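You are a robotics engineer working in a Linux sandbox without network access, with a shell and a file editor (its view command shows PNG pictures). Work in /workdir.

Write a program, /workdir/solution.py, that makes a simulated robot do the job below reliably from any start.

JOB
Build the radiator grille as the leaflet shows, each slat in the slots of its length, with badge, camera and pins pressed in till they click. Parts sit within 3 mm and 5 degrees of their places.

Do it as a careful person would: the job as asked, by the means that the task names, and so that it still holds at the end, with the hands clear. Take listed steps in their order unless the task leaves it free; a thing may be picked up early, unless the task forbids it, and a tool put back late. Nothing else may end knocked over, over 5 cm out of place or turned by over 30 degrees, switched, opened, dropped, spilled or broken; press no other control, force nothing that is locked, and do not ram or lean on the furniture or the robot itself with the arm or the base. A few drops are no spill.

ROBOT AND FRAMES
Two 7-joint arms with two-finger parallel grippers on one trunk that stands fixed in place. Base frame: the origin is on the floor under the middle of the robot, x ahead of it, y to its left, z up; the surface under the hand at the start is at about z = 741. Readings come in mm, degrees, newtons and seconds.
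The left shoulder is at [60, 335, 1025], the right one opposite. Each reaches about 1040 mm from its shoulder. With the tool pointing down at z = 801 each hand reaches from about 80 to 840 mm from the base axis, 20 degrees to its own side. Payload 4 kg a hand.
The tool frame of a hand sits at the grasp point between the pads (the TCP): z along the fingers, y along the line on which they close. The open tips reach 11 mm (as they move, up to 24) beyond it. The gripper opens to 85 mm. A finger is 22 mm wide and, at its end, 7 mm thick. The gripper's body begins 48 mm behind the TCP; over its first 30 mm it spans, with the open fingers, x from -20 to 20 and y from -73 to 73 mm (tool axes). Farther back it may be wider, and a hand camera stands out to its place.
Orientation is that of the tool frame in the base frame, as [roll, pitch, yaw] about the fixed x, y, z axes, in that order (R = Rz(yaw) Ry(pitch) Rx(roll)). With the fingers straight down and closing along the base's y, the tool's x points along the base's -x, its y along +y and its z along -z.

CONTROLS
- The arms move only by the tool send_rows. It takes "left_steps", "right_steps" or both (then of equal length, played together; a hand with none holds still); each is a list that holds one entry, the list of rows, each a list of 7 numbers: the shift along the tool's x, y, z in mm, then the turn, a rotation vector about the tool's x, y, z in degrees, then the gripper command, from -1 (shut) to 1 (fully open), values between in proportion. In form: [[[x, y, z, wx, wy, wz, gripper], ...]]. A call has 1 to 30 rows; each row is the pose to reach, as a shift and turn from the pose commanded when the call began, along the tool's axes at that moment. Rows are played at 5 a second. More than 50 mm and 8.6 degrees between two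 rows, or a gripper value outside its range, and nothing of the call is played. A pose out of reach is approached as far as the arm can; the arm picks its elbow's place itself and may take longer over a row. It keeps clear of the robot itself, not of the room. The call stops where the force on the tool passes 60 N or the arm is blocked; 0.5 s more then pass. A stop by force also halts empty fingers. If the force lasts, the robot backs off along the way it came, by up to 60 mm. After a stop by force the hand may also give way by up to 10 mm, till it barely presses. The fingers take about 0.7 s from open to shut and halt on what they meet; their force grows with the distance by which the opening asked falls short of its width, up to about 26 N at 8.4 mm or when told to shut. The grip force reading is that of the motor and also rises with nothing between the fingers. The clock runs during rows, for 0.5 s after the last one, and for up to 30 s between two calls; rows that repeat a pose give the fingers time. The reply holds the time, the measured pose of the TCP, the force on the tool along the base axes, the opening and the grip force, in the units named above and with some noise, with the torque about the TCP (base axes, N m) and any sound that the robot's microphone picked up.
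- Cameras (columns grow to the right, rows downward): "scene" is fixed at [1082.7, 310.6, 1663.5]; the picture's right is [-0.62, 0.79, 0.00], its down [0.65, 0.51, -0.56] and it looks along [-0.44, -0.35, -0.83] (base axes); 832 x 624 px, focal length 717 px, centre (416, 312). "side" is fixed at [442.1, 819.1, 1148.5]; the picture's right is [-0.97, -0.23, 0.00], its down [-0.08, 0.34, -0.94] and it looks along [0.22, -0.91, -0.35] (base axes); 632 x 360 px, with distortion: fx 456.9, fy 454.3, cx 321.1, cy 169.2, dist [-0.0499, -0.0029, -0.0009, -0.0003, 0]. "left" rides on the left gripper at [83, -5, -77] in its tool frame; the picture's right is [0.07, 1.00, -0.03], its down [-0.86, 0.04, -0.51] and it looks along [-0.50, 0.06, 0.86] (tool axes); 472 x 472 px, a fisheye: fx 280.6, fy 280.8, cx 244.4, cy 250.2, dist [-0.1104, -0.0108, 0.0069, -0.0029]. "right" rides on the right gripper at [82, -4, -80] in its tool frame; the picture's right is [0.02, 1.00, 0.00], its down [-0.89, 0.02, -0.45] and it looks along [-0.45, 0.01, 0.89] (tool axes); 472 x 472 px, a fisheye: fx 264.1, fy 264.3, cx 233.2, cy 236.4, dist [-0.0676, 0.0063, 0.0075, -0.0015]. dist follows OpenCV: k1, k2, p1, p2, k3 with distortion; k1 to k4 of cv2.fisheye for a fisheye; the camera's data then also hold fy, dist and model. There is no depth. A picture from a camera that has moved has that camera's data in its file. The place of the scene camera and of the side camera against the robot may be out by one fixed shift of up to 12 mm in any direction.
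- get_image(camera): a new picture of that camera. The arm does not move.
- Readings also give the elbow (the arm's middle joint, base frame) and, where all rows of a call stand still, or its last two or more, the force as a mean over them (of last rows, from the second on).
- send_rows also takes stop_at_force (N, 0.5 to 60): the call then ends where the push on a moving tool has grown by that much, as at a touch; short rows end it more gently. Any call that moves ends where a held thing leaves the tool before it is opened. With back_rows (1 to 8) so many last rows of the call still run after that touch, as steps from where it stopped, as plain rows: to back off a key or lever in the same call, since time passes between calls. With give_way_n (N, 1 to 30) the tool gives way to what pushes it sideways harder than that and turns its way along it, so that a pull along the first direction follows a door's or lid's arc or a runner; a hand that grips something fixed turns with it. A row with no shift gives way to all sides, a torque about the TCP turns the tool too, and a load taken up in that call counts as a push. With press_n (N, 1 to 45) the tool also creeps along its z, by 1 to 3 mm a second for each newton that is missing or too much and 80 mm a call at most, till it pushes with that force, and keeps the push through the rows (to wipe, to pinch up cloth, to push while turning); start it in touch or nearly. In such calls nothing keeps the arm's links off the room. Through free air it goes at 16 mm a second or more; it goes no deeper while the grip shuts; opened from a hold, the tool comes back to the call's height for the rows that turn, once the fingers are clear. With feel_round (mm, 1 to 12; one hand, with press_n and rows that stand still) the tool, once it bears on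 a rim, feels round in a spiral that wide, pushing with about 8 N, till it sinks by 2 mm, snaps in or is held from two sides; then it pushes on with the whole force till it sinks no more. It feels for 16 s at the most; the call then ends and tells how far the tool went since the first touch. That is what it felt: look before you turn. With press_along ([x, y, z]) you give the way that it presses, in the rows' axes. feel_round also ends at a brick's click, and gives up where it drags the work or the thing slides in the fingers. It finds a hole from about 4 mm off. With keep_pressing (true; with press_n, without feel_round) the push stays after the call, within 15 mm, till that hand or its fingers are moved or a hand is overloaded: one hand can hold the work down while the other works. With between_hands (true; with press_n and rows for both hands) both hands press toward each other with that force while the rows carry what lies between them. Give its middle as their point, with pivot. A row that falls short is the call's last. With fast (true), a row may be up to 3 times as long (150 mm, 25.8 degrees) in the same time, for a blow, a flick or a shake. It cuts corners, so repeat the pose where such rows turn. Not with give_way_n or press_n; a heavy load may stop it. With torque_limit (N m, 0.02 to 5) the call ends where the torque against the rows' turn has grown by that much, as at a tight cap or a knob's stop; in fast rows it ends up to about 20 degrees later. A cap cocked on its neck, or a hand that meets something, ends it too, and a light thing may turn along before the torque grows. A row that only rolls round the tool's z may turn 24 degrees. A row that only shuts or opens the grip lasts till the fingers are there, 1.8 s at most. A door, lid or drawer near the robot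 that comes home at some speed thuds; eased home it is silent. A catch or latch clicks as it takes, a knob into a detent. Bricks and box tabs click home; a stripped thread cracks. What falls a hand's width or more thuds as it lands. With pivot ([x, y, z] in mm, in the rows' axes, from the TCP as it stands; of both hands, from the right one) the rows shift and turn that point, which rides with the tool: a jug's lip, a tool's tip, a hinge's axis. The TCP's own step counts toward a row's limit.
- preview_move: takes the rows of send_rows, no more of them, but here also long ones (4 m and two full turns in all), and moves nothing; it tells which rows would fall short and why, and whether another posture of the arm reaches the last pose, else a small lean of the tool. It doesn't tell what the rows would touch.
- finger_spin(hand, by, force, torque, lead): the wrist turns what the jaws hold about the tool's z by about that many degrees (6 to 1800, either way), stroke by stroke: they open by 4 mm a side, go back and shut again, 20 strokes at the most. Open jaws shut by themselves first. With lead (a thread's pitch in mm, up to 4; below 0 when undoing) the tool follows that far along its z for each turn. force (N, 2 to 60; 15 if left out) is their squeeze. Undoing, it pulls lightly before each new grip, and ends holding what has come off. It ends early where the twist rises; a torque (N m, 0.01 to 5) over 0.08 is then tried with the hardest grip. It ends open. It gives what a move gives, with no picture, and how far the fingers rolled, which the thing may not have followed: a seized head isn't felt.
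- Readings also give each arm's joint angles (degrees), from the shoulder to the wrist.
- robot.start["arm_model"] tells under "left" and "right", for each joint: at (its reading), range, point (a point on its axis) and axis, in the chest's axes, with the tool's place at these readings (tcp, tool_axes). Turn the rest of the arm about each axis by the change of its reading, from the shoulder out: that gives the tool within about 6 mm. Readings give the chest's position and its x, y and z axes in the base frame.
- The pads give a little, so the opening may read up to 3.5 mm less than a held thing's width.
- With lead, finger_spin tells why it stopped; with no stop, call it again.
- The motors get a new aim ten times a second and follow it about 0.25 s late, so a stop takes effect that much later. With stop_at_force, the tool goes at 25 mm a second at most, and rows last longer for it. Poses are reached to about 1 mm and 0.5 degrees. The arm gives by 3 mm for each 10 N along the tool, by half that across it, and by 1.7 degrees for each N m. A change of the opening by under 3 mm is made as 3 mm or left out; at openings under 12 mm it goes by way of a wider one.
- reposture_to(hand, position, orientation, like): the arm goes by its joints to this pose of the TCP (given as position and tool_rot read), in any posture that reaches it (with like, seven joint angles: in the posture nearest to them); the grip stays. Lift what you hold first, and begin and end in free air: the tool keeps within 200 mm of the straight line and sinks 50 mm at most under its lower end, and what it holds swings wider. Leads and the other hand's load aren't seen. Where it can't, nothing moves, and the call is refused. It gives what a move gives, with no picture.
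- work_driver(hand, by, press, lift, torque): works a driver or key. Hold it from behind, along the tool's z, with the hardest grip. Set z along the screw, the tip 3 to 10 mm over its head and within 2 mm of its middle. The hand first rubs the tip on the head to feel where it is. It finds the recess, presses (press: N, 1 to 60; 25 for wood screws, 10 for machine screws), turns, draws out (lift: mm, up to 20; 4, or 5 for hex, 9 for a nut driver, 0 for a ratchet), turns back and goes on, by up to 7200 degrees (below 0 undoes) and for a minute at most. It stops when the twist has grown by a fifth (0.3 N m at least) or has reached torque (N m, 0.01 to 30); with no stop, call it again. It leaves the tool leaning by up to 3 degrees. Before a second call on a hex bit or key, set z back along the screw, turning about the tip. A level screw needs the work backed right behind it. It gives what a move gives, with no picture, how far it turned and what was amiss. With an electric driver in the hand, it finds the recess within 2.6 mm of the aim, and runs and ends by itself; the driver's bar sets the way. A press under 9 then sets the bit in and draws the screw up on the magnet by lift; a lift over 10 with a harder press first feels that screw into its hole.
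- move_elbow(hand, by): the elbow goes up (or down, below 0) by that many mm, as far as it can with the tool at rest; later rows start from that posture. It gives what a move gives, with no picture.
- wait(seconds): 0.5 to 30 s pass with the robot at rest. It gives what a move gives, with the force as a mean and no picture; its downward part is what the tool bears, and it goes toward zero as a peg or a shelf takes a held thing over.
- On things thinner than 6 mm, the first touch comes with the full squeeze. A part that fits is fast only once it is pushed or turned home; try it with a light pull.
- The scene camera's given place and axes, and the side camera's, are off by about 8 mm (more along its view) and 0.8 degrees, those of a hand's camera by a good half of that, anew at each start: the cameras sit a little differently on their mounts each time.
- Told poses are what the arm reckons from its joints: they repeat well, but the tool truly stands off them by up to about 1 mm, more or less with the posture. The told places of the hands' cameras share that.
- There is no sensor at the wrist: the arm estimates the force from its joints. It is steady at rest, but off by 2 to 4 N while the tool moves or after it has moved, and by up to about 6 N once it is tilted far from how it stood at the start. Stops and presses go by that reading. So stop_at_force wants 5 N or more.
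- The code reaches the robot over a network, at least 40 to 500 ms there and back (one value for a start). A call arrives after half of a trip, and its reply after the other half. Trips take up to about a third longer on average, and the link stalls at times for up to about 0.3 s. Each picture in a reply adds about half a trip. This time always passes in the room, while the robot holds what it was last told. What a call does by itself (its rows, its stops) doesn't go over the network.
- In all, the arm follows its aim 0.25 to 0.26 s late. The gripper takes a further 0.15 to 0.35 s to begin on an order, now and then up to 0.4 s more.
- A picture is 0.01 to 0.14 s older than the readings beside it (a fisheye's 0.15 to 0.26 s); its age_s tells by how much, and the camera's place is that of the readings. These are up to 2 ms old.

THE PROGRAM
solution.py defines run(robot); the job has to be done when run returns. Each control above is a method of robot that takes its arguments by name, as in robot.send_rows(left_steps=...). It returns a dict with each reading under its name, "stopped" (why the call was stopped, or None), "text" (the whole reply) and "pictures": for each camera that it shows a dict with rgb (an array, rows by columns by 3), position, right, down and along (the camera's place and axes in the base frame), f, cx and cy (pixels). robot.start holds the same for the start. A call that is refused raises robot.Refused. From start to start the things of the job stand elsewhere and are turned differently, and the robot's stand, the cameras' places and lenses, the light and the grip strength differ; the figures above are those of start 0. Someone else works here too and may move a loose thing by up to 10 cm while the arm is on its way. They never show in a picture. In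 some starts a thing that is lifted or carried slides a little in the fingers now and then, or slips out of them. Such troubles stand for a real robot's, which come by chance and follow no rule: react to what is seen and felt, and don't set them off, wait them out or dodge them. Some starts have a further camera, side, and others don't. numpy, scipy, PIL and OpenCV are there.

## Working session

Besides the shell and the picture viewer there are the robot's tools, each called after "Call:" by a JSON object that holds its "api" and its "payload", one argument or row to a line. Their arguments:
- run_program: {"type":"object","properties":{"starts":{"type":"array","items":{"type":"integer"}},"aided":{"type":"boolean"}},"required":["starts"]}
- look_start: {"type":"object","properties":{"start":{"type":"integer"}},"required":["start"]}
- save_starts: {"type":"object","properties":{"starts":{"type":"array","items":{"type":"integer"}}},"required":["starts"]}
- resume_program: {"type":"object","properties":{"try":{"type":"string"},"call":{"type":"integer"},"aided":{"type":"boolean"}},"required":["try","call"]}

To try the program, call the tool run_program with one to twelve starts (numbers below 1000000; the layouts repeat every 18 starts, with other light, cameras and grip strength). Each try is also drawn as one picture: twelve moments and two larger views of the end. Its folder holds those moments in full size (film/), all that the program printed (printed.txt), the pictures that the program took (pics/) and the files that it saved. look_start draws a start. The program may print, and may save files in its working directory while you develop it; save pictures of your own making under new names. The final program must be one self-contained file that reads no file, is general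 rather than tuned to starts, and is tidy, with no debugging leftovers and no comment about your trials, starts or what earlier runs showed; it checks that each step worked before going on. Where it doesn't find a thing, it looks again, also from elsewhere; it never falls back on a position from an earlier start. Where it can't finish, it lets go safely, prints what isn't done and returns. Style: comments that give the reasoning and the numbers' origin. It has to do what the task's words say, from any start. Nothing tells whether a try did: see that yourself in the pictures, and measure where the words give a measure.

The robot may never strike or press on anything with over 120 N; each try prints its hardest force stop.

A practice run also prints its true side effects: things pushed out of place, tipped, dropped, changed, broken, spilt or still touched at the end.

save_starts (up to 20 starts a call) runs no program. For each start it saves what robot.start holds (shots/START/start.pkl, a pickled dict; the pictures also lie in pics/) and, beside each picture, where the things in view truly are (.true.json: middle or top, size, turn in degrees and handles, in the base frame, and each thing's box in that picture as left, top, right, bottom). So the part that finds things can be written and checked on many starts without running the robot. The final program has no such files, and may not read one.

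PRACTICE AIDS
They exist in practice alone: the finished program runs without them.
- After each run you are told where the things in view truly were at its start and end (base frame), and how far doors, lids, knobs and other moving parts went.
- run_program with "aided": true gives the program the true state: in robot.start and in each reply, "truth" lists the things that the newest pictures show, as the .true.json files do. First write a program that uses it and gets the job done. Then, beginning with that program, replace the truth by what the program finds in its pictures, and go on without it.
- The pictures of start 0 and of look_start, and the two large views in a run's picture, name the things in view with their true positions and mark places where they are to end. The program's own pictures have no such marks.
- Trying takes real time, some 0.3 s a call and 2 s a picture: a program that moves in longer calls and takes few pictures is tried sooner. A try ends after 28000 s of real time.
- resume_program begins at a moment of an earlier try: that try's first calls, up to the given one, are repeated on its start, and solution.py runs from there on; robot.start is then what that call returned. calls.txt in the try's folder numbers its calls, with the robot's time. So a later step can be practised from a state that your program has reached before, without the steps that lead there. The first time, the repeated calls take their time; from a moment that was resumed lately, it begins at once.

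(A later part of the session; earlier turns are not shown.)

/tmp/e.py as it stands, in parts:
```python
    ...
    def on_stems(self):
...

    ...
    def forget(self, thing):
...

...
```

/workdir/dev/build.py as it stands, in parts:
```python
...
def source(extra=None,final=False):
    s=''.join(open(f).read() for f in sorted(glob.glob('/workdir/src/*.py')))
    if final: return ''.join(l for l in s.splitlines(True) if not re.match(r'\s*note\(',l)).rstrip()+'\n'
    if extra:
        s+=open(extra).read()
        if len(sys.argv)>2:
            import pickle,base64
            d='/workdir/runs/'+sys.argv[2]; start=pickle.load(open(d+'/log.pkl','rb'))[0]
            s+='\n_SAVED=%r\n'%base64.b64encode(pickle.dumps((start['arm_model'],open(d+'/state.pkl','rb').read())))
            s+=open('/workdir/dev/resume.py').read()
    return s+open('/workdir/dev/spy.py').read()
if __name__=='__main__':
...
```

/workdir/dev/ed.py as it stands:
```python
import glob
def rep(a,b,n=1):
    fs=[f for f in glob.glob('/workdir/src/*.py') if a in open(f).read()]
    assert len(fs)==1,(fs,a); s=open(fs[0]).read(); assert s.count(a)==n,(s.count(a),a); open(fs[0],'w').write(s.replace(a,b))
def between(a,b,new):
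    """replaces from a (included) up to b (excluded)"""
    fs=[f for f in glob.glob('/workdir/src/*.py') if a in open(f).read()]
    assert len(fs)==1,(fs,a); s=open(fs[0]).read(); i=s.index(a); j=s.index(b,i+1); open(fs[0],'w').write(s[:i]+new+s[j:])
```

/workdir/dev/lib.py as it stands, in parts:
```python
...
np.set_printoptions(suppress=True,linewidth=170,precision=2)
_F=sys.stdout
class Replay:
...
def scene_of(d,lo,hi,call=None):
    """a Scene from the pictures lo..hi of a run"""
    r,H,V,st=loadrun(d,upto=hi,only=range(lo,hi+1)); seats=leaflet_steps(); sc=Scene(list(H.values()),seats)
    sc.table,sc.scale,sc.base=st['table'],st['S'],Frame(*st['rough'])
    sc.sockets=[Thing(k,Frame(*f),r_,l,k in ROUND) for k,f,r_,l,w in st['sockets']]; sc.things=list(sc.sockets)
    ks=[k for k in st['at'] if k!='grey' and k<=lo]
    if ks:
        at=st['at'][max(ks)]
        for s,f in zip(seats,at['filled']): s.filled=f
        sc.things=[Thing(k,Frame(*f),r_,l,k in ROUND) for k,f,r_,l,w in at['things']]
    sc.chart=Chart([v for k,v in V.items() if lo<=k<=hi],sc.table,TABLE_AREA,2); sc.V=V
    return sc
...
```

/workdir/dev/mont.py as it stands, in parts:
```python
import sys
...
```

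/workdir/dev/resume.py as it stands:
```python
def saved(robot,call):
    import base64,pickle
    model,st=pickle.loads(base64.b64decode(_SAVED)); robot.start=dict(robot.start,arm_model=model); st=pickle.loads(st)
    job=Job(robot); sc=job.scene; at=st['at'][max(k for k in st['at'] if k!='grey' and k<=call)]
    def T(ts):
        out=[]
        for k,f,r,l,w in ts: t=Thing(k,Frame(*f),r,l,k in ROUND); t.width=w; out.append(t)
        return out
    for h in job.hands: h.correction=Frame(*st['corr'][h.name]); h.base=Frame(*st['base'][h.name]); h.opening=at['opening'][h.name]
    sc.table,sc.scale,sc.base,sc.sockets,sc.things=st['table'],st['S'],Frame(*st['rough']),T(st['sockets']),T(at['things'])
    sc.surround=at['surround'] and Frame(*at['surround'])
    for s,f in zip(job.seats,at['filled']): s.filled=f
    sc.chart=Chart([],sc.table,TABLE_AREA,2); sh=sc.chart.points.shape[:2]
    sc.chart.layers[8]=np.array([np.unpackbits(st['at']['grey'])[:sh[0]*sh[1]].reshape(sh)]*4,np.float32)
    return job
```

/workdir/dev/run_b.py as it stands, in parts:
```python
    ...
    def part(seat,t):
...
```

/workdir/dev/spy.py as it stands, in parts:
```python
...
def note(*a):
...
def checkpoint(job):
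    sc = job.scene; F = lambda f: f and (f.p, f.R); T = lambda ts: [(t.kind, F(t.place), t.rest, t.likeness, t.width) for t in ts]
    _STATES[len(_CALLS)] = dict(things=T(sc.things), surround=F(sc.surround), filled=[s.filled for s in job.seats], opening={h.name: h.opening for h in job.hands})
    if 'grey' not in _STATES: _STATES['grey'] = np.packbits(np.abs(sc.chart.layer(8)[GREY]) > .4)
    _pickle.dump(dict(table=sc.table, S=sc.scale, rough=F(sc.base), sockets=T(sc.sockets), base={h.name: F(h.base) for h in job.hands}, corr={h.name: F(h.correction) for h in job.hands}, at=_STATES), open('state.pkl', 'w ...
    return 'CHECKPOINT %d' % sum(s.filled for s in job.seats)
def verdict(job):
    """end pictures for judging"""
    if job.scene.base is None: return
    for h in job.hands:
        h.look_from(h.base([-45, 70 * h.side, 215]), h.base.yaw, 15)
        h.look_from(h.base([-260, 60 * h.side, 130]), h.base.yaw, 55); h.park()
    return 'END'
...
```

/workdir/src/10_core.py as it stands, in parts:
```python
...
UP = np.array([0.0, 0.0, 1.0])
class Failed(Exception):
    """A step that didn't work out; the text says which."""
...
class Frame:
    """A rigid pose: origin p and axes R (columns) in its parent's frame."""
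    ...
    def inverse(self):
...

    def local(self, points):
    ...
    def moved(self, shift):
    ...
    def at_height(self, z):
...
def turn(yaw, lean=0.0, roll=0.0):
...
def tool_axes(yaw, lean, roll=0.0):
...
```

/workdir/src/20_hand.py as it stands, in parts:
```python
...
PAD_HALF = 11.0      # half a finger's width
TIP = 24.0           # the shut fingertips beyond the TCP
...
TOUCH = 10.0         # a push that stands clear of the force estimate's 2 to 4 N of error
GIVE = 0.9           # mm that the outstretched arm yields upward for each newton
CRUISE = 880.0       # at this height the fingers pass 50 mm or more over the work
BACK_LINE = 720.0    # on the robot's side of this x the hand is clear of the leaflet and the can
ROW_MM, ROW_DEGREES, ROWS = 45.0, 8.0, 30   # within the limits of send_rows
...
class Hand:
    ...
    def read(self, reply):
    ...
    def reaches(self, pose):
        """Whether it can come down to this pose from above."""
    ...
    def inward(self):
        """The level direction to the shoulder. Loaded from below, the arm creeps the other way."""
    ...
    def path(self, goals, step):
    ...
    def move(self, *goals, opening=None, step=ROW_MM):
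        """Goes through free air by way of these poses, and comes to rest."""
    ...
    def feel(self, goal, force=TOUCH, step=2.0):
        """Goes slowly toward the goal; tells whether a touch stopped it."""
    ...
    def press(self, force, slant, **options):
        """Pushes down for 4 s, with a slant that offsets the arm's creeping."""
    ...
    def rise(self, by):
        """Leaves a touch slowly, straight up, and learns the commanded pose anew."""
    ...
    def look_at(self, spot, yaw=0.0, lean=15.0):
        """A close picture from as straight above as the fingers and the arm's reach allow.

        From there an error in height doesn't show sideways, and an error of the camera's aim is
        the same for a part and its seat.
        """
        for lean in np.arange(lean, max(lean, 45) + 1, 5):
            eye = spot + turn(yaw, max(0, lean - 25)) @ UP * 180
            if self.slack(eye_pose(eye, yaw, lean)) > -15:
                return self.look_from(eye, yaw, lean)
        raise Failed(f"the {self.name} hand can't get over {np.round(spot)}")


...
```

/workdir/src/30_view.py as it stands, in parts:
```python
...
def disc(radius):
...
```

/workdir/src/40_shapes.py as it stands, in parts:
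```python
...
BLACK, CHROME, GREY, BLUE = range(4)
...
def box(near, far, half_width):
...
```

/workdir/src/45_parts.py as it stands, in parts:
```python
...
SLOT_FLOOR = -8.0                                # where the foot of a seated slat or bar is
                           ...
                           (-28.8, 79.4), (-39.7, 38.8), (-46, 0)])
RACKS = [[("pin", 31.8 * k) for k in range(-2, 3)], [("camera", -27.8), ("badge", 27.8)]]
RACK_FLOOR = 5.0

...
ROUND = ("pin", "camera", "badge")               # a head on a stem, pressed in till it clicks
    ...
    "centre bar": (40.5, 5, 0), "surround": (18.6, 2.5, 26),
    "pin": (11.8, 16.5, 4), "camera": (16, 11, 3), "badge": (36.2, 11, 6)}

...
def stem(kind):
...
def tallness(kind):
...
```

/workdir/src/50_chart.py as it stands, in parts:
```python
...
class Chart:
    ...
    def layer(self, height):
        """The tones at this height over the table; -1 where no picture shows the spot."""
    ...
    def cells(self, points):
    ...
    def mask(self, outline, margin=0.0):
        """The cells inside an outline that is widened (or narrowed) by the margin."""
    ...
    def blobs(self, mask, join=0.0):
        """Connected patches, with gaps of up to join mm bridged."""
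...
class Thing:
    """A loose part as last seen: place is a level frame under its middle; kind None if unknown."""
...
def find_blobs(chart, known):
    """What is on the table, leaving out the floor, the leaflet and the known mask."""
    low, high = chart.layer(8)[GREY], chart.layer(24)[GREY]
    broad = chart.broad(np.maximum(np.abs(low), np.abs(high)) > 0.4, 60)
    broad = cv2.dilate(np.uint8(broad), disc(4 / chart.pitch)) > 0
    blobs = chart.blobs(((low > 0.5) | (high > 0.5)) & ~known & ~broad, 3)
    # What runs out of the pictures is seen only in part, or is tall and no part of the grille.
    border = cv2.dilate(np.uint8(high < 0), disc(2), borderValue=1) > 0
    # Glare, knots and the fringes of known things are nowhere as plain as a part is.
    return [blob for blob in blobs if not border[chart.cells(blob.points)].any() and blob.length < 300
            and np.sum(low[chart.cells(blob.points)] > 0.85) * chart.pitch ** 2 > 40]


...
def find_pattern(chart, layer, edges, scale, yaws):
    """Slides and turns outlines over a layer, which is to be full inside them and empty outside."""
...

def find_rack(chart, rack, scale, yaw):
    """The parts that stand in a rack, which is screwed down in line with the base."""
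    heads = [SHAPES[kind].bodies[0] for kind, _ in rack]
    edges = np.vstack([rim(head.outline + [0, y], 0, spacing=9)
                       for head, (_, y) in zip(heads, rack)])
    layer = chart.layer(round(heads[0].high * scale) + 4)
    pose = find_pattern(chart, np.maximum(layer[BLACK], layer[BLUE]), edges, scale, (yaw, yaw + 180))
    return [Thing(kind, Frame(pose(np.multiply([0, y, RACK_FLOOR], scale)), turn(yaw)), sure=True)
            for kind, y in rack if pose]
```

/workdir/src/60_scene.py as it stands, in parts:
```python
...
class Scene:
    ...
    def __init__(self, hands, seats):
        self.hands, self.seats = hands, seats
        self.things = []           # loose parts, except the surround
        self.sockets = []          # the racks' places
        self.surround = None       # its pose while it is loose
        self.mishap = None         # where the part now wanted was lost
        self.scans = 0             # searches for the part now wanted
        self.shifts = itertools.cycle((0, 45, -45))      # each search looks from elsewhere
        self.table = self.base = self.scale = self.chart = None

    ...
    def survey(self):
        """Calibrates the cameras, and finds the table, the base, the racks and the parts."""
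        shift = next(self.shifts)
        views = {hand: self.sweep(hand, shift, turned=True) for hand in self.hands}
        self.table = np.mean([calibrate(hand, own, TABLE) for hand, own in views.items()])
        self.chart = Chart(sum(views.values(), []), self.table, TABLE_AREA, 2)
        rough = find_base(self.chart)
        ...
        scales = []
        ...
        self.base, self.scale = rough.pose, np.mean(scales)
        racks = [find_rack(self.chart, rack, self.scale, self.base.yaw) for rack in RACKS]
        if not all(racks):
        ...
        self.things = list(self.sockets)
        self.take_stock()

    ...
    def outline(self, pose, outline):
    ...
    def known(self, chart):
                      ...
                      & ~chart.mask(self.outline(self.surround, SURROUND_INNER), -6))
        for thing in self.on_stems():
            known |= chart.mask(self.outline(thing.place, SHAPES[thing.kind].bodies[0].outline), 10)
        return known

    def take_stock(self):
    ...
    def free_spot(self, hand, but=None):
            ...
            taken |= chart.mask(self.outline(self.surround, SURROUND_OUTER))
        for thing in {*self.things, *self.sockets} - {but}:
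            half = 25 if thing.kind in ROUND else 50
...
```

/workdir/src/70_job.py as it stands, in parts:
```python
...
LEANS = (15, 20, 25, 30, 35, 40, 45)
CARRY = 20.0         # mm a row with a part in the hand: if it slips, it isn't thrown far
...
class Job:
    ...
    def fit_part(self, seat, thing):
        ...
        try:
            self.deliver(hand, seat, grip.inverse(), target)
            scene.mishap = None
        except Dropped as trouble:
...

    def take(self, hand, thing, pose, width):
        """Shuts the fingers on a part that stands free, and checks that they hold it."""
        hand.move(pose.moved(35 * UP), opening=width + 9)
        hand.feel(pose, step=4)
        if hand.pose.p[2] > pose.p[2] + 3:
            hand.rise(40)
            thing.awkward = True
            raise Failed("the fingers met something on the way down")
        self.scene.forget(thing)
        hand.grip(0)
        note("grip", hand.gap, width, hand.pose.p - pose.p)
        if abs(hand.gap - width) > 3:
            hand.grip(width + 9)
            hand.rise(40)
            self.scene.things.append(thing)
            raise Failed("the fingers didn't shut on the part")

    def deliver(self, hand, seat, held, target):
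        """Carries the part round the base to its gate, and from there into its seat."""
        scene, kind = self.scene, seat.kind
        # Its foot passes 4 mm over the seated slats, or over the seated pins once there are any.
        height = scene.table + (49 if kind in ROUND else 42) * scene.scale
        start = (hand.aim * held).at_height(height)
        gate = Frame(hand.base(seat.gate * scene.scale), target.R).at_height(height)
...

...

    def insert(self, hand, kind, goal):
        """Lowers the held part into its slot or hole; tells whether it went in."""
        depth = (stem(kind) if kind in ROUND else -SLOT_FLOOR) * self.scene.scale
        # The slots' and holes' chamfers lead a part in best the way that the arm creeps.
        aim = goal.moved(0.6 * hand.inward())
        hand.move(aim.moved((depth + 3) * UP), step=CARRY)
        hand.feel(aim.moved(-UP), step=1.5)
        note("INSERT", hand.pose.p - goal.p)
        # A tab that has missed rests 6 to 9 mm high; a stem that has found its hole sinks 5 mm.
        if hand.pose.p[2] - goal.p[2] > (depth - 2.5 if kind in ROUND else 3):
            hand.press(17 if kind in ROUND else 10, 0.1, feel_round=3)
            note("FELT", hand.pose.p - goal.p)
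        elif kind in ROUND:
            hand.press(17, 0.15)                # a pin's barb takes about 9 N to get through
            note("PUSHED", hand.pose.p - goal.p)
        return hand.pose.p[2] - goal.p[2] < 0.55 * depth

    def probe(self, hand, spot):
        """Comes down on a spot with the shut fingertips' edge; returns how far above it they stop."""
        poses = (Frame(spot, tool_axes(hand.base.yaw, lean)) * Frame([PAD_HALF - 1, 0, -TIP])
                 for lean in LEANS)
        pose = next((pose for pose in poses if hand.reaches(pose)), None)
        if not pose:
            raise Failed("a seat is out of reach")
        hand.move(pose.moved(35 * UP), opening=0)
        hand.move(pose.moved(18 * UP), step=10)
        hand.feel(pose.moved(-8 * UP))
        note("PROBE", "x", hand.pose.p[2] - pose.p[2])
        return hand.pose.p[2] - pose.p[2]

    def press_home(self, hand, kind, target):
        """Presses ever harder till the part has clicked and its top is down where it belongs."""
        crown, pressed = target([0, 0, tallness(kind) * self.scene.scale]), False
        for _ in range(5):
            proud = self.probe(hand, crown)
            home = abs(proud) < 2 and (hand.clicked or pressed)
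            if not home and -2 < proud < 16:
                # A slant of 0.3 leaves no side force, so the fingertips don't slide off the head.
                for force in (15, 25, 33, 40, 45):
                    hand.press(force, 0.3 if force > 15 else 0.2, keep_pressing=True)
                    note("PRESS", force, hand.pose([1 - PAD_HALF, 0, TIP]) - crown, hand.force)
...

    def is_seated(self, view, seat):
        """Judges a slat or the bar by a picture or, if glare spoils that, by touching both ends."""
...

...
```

View /workdir/v/a.png

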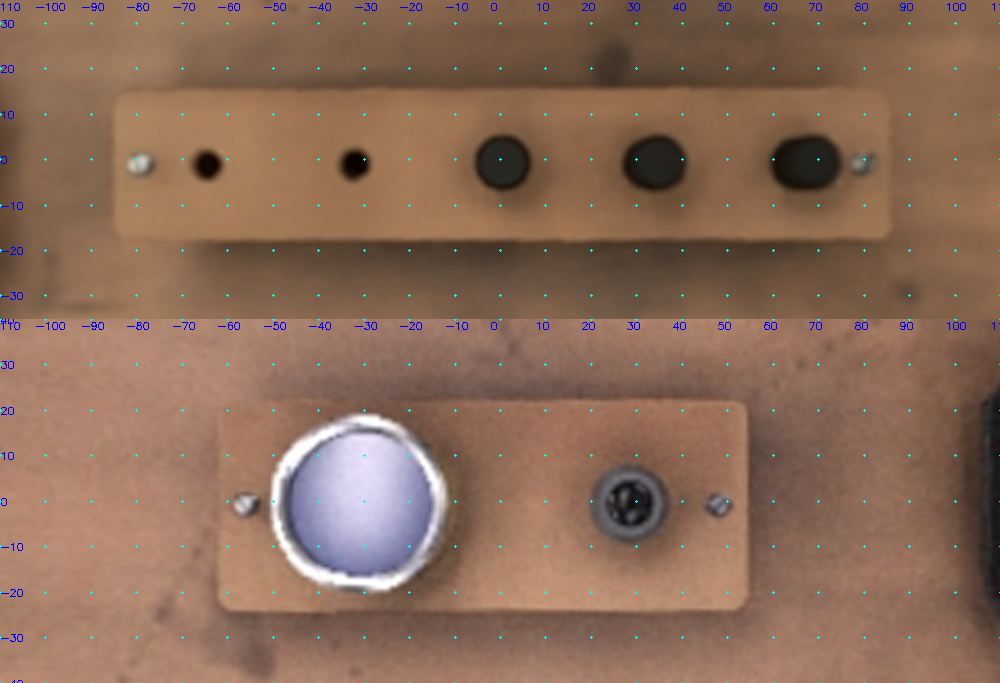

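```bash
cd /workdir && cat > /tmp/p.py <<'EOF'
import sys; sys.path.insert(0,'dev')
from ed import *
# racks
between("RACKS = [","RACK_FLOOR",'''# The two wooden racks: their outline, and the parts along their y.
RACKS = [(box(-16.5, 16.5, 84), [("pin", 31.8 * k) for k in range(-2, 3)]),
         (box(-23, 23, 57) + [0, 3], [("camera", -27.8), ("badge", 27.8)])]
''')
between("def find_rack(","    heads =",'''def find_rack(chart, rack, scale, yaw):
    """A rack's pose by the parts in it, or None. It is screwed down in line with the base."""
''')
rep('''    pose = find_pattern(chart, np.maximum(layer[BLACK], layer[BLUE]), edges, scale, (yaw, yaw + 180))
    return [Thing(kind, Frame(pose(np.multiply([0, y, RACK_FLOOR], scale)), turn(yaw)), sure=True)
            for kind, y in rack if pose]
''','''    return find_pattern(chart, np.maximum(layer[BLACK], layer[BLUE]), edges, scale, (yaw, yaw + 180))
''')
rep('''        self.sockets = []          # the racks' places
''','''        self.racks = []            # their poses
''')
between("        racks = [find_rack","        self.take_stock()",'''        self.racks = [find_rack(self.chart, parts, self.scale, self.base.yaw) for _, parts in RACKS]
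        if not all(self.racks):
            raise Failed("a rack isn't found")
        self.things = [Thing(kind, Frame(pose(np.multiply([0, y, RACK_FLOOR], self.scale)), self.base.R), sure=True)
                       for pose, (_, parts) in zip(self.racks, RACKS) for kind, y in parts]
''')
rep('''        for thing in self.on_stems():
            known |=''','''        for pose, (outline, _) in zip(self.racks, RACKS):        # their screws and end faces
            known |= (chart.mask(self.outline(pose, outline), 4)
                      & ~chart.mask(self.outline(pose, outline * [3, 1]), -12))
        for thing in self.on_stems():
            known |=''')
rep('''        for thing in {*self.things, *self.sockets} - {but}:''','''        for pose, (outline, _) in zip(self.racks, RACKS):
            taken |= chart.mask(self.outline(pose, outline), 8)
        for thing in set(self.things) - {but}:''')
# blobs
between("    broad = chart.broad(np.maximum(np.abs(low)","    blobs = chart.blobs(((low",'''    not_table = np.maximum(np.abs(low), np.abs(high)) > 0.4
    # The bar can smear to over 60 mm, but nowhere to 90.
    _, labels = cv2.connectedComponents(np.uint8(chart.broad(not_table, 60)))
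    broad = np.isin(labels, labels[chart.broad(not_table, 90)]) & (labels > 0)
    broad = cv2.dilate(np.uint8(broad), disc(4 / chart.pitch)) > 0
''')
rep("if not border[chart.cells(blob.points)].any() and","if border[chart.cells(blob.points)].mean() < 0.05 and")
# look_at
rep("for lean in np.arange(lean, max(lean, 45) + 1, 5):","for lean in sorted(range(-10, 51, 5), key=lambda other: abs(other - lean)):")
rep('"pin": (11.8, 16.5, 4)','"pin": (11.8, 18, 4)')
# take
between("    def take(self","    def deliver",'''    def take(self, hand, thing, pose, width):
        """Shuts the fingers on a part that stands free, and checks that they hold it."""
        # Where a neighbour is in one finger's way, that finger keeps closer to the part.
        for aside, room in ((0, 8), (2, 6), (-2, 6)):
            goal = pose * Frame([0, aside, 0])
            hand.move(goal.moved(35 * UP), opening=width + room)
            hand.feel(goal, step=4)
            if hand.pose.p[2] < pose.p[2] + 3:
                break
            hand.rise(pose.p[2] + 40 - hand.pose.p[2])
        else:
            thing.awkward = True
            raise Failed("the fingers met something on the way down")
        self.scene.forget(thing)
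        hand.grip(0)
        note("grip", hand.gap, width, hand.pose.p - pose.p)
        if abs(hand.gap - width) > 3:
            hand.grip(width + 8)
            hand.rise(40)
            self.scene.things.append(thing)
            raise Failed("the fingers didn't shut on the part")

''')
rep('''        try:
            self.deliver(hand, seat, grip.inverse(), target)''','''        # The pads centre the part between them; along them it stays where the hand found it.
        grip = grip * Frame((seen.place * grip).local(hand.pose.p) * [1, 0, 1])
        try:
            self.deliver(hand, seat, grip.inverse(), target)''')
between("    def insert(self","    def is_seated",'''    def insert(self, hand, kind, goal):
        """Lowers the held part into its slot or hole; tells whether it went in."""
        depth = (stem(kind) if kind in ROUND else -SLOT_FLOOR) * self.scene.scale
        # The slots' and holes' chamfers lead a part in best the way that the arm creeps.
        aim = goal.moved(0.6 * hand.inward())
        hand.move(aim.moved((depth + 3) * UP), step=CARRY)
        # A stem's barb meets the hole's throat 3 to 6 mm in. Pushing on straight down from there
        # would let the arm creep and lever the part out of the fingers.
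        hand.feel(aim.moved((depth - 6.5 if kind in ROUND else -1) * UP), step=1.5)
        note("INSERT", hand.pose.p - goal.p - (kind in ROUND) * depth * UP)
        if hand.pose.p[2] - goal.p[2] > (depth - 2 if kind in ROUND else 3):
            hand.press(10, 0.1, feel_round=3)
            note("FELT", hand.pose.p - goal.p - (kind in ROUND) * depth * UP)
        if kind in ROUND and hand.pose.p[2] - goal.p[2] < depth - 2:
            hand.press(17, 0.25)                # the barb takes up to 12 N to get through
            note("PUSHED", hand.pose.p - goal.p)
        return hand.pose.p[2] - goal.p[2] < 0.55 * depth

    def probe(self, hand, spot):
        """Comes down on a spot with the shut fingertips' edge; returns how far above it they stop."""
        poses = (Frame(spot + 4 * UP, tool_axes(hand.base.yaw, lean)) * Frame([PAD_HALF - 1, 0, -TIP])
                 for lean in LEANS)
        pose = next((pose for pose in poses if hand.reaches(pose)), None)
        if not pose:
            raise Failed("a seat is out of reach")
        back = UP - CREEP * hand.inward()
        hand.move(pose.moved(31 * back), opening=0)
        hand.move(pose.moved(14 * back), step=10)
        hand.feel(pose.moved(-12 * back))
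        note("PROBE", "x", hand.pose.p[2] - pose.p[2] + 4)
        return hand.pose.p[2] - pose.p[2] + 4

    def press_home(self, hand, kind, target):
        """Presses ever harder till the part has clicked and its top is down where it belongs."""
        crown = target([0, 0, tallness(kind) * self.scene.scale])
        for presses in range(4):
            proud = self.probe(hand, crown)
            # If no click was heard, it has to have borne the hardest push.
            home = abs(proud) < (3.5 if hand.clicked else 1.5 if presses > 1 else 0)
            if home or not -3.5 < proud < 17:
                hand.rise(35)
                return home
            if presses == 1:
                # Press fits take up to 42 N, and the force is known only to 6 N.
                hand.feel(hand.aim.moved(60 * (CREEP * hand.inward() - UP)), 52, 2.5)
            else:
                # By stages, since the arm strikes down hard when the part gives.
                for force in (15, 22, 29, 37, 45):
                    hand.press(force, CREEP, keep_pressing=True)
                    note("PRESS", force, hand.pose([1 - PAD_HALF, 0, TIP]) - crown, hand.force)
                    if hand.clicked and not presses:
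                        break
            hand.rise(35)
        return False

''')
rep('''GIVE = 0.9           # mm that the outstretched arm yields upward for each newton
''','''GIVE = 0.9           # mm that the outstretched arm yields upward for each newton
CREEP = 0.3          # it yields about its shoulder, so it goes outward too, by this share
''')
EOF
python /tmp/p.py && python - <<'EOF'
import re
p='/workdir/dev/spy.py'; s=open(p).read(); s=s.replace("sockets=T(sc.sockets)","racks=[F(r) for r in sc.racks]"); open(p,'w').write(s)
p='/workdir/dev/resume.py'; s=open(p).read()
s=s.replace("sc.table,sc.scale,sc.base,sc.sockets,sc.things=st['table'],st['S'],Frame(*st['rough']),T(st['sockets']),T(at['things'])",
"sc.table,sc.scale,sc.base,sc.racks,sc.things=st['table'],st['S'],Frame(*st['rough']),racks_of(st),T(at['things'])")
open(p,'w').write(s)
p='/workdir/dev/spy.py'; s=open(p).read()
s=s.replace("def verdict(job):",'''def racks_of(st):
    if 'racks' in st: return [Frame(*f) for f in st['racks']]
    so = [Frame(*f) for k, f, *_ in st['sockets']]
    return [Frame(np.mean([s.p for s in g], 0), so[0].R).at_height(st['table']) for g in (so[:5], so[5:])]
def verdict(job):''')
open(p,'w').write(s)
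p='/workdir/dev/lib.py'; s=open(p).read()
s=s.replace("sc.sockets=[Thing(k,Frame(*f),r_,l,k in ROUND) for k,f,r_,l,w in st['sockets']]; sc.things=list(sc.sockets)",
"sc.racks=racks_of(st); sc.things=[Thing(k,Frame(p(np.multiply([0,y,RACK_FLOOR],sc.scale)),sc.base.R),sure=True) for p,(_,ps) in zip(sc.racks,RACKS) for k,y in ps]")
s=s.replace("_F=sys.stdout","_F=sys.stdout; print=_b.print")
open(p,'w').write(s)
EOF
python dev/build.py; cat > /tmp/t.py <<'EOF'
import sys; sys.path.insert(0,'dev')
from lib import *
for d,lo,hi in (('023_start15',75,102),('023_start16',1,52),('023_start8',464,492)):
    sc=scene_of(d,lo,hi); sc.take_stock()
EOF
python /tmp/t.py | grep stock | cut -c1-700
```

```text
1778 lines
[0] stock [('longest slat', 0, 535.0, -314.0, 0.9), ('centre bar', 0, 576.0, 431.0, 1.0), ('long slat', 0, 575.0, 198.0, 0.84), ('medium slat', 0, 578.0, 264.0, 0.85), ('longest slat', 0, 594.0, -439.0, 0.96), ('long slat', 0, 591.0, 316.0, 0.83), ('short slat', 0, 613.0, -272.0, 0.92), (None, 0, 641.0, -217.0, 0.0), ('shortest slat', 0, 691.0, -473.0, 0.94), ('short slat', 0, 736.0, 447.0, 0.82), ('medium slat', 0, 800.0, 357.0, 0.9)]
[0] stock [('shortest slat', 0, 422.0, -413.0, 0.85), ('shortest slat', 0, 448.0, -495.0, 0.83), ('centre bar', 0, 547.0, 293.0, 0.99), ('longest slat', 0, 546.0, -406.0, 0.81), ('medium slat', 0, 547.0, 240.0, 0.85), ('long slat', 0, 568.0, -358.0, 0.8), ('longest slat', 0, 622.0, 161.0, 0.84), ('long slat', 0, 642.0, 97.0, 0.93), ('short slat', 0, 750.0, 309.0, 0.85), ('medium slat', 0, 813.0, 240.0, 0.86)]
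[0] stock []
```

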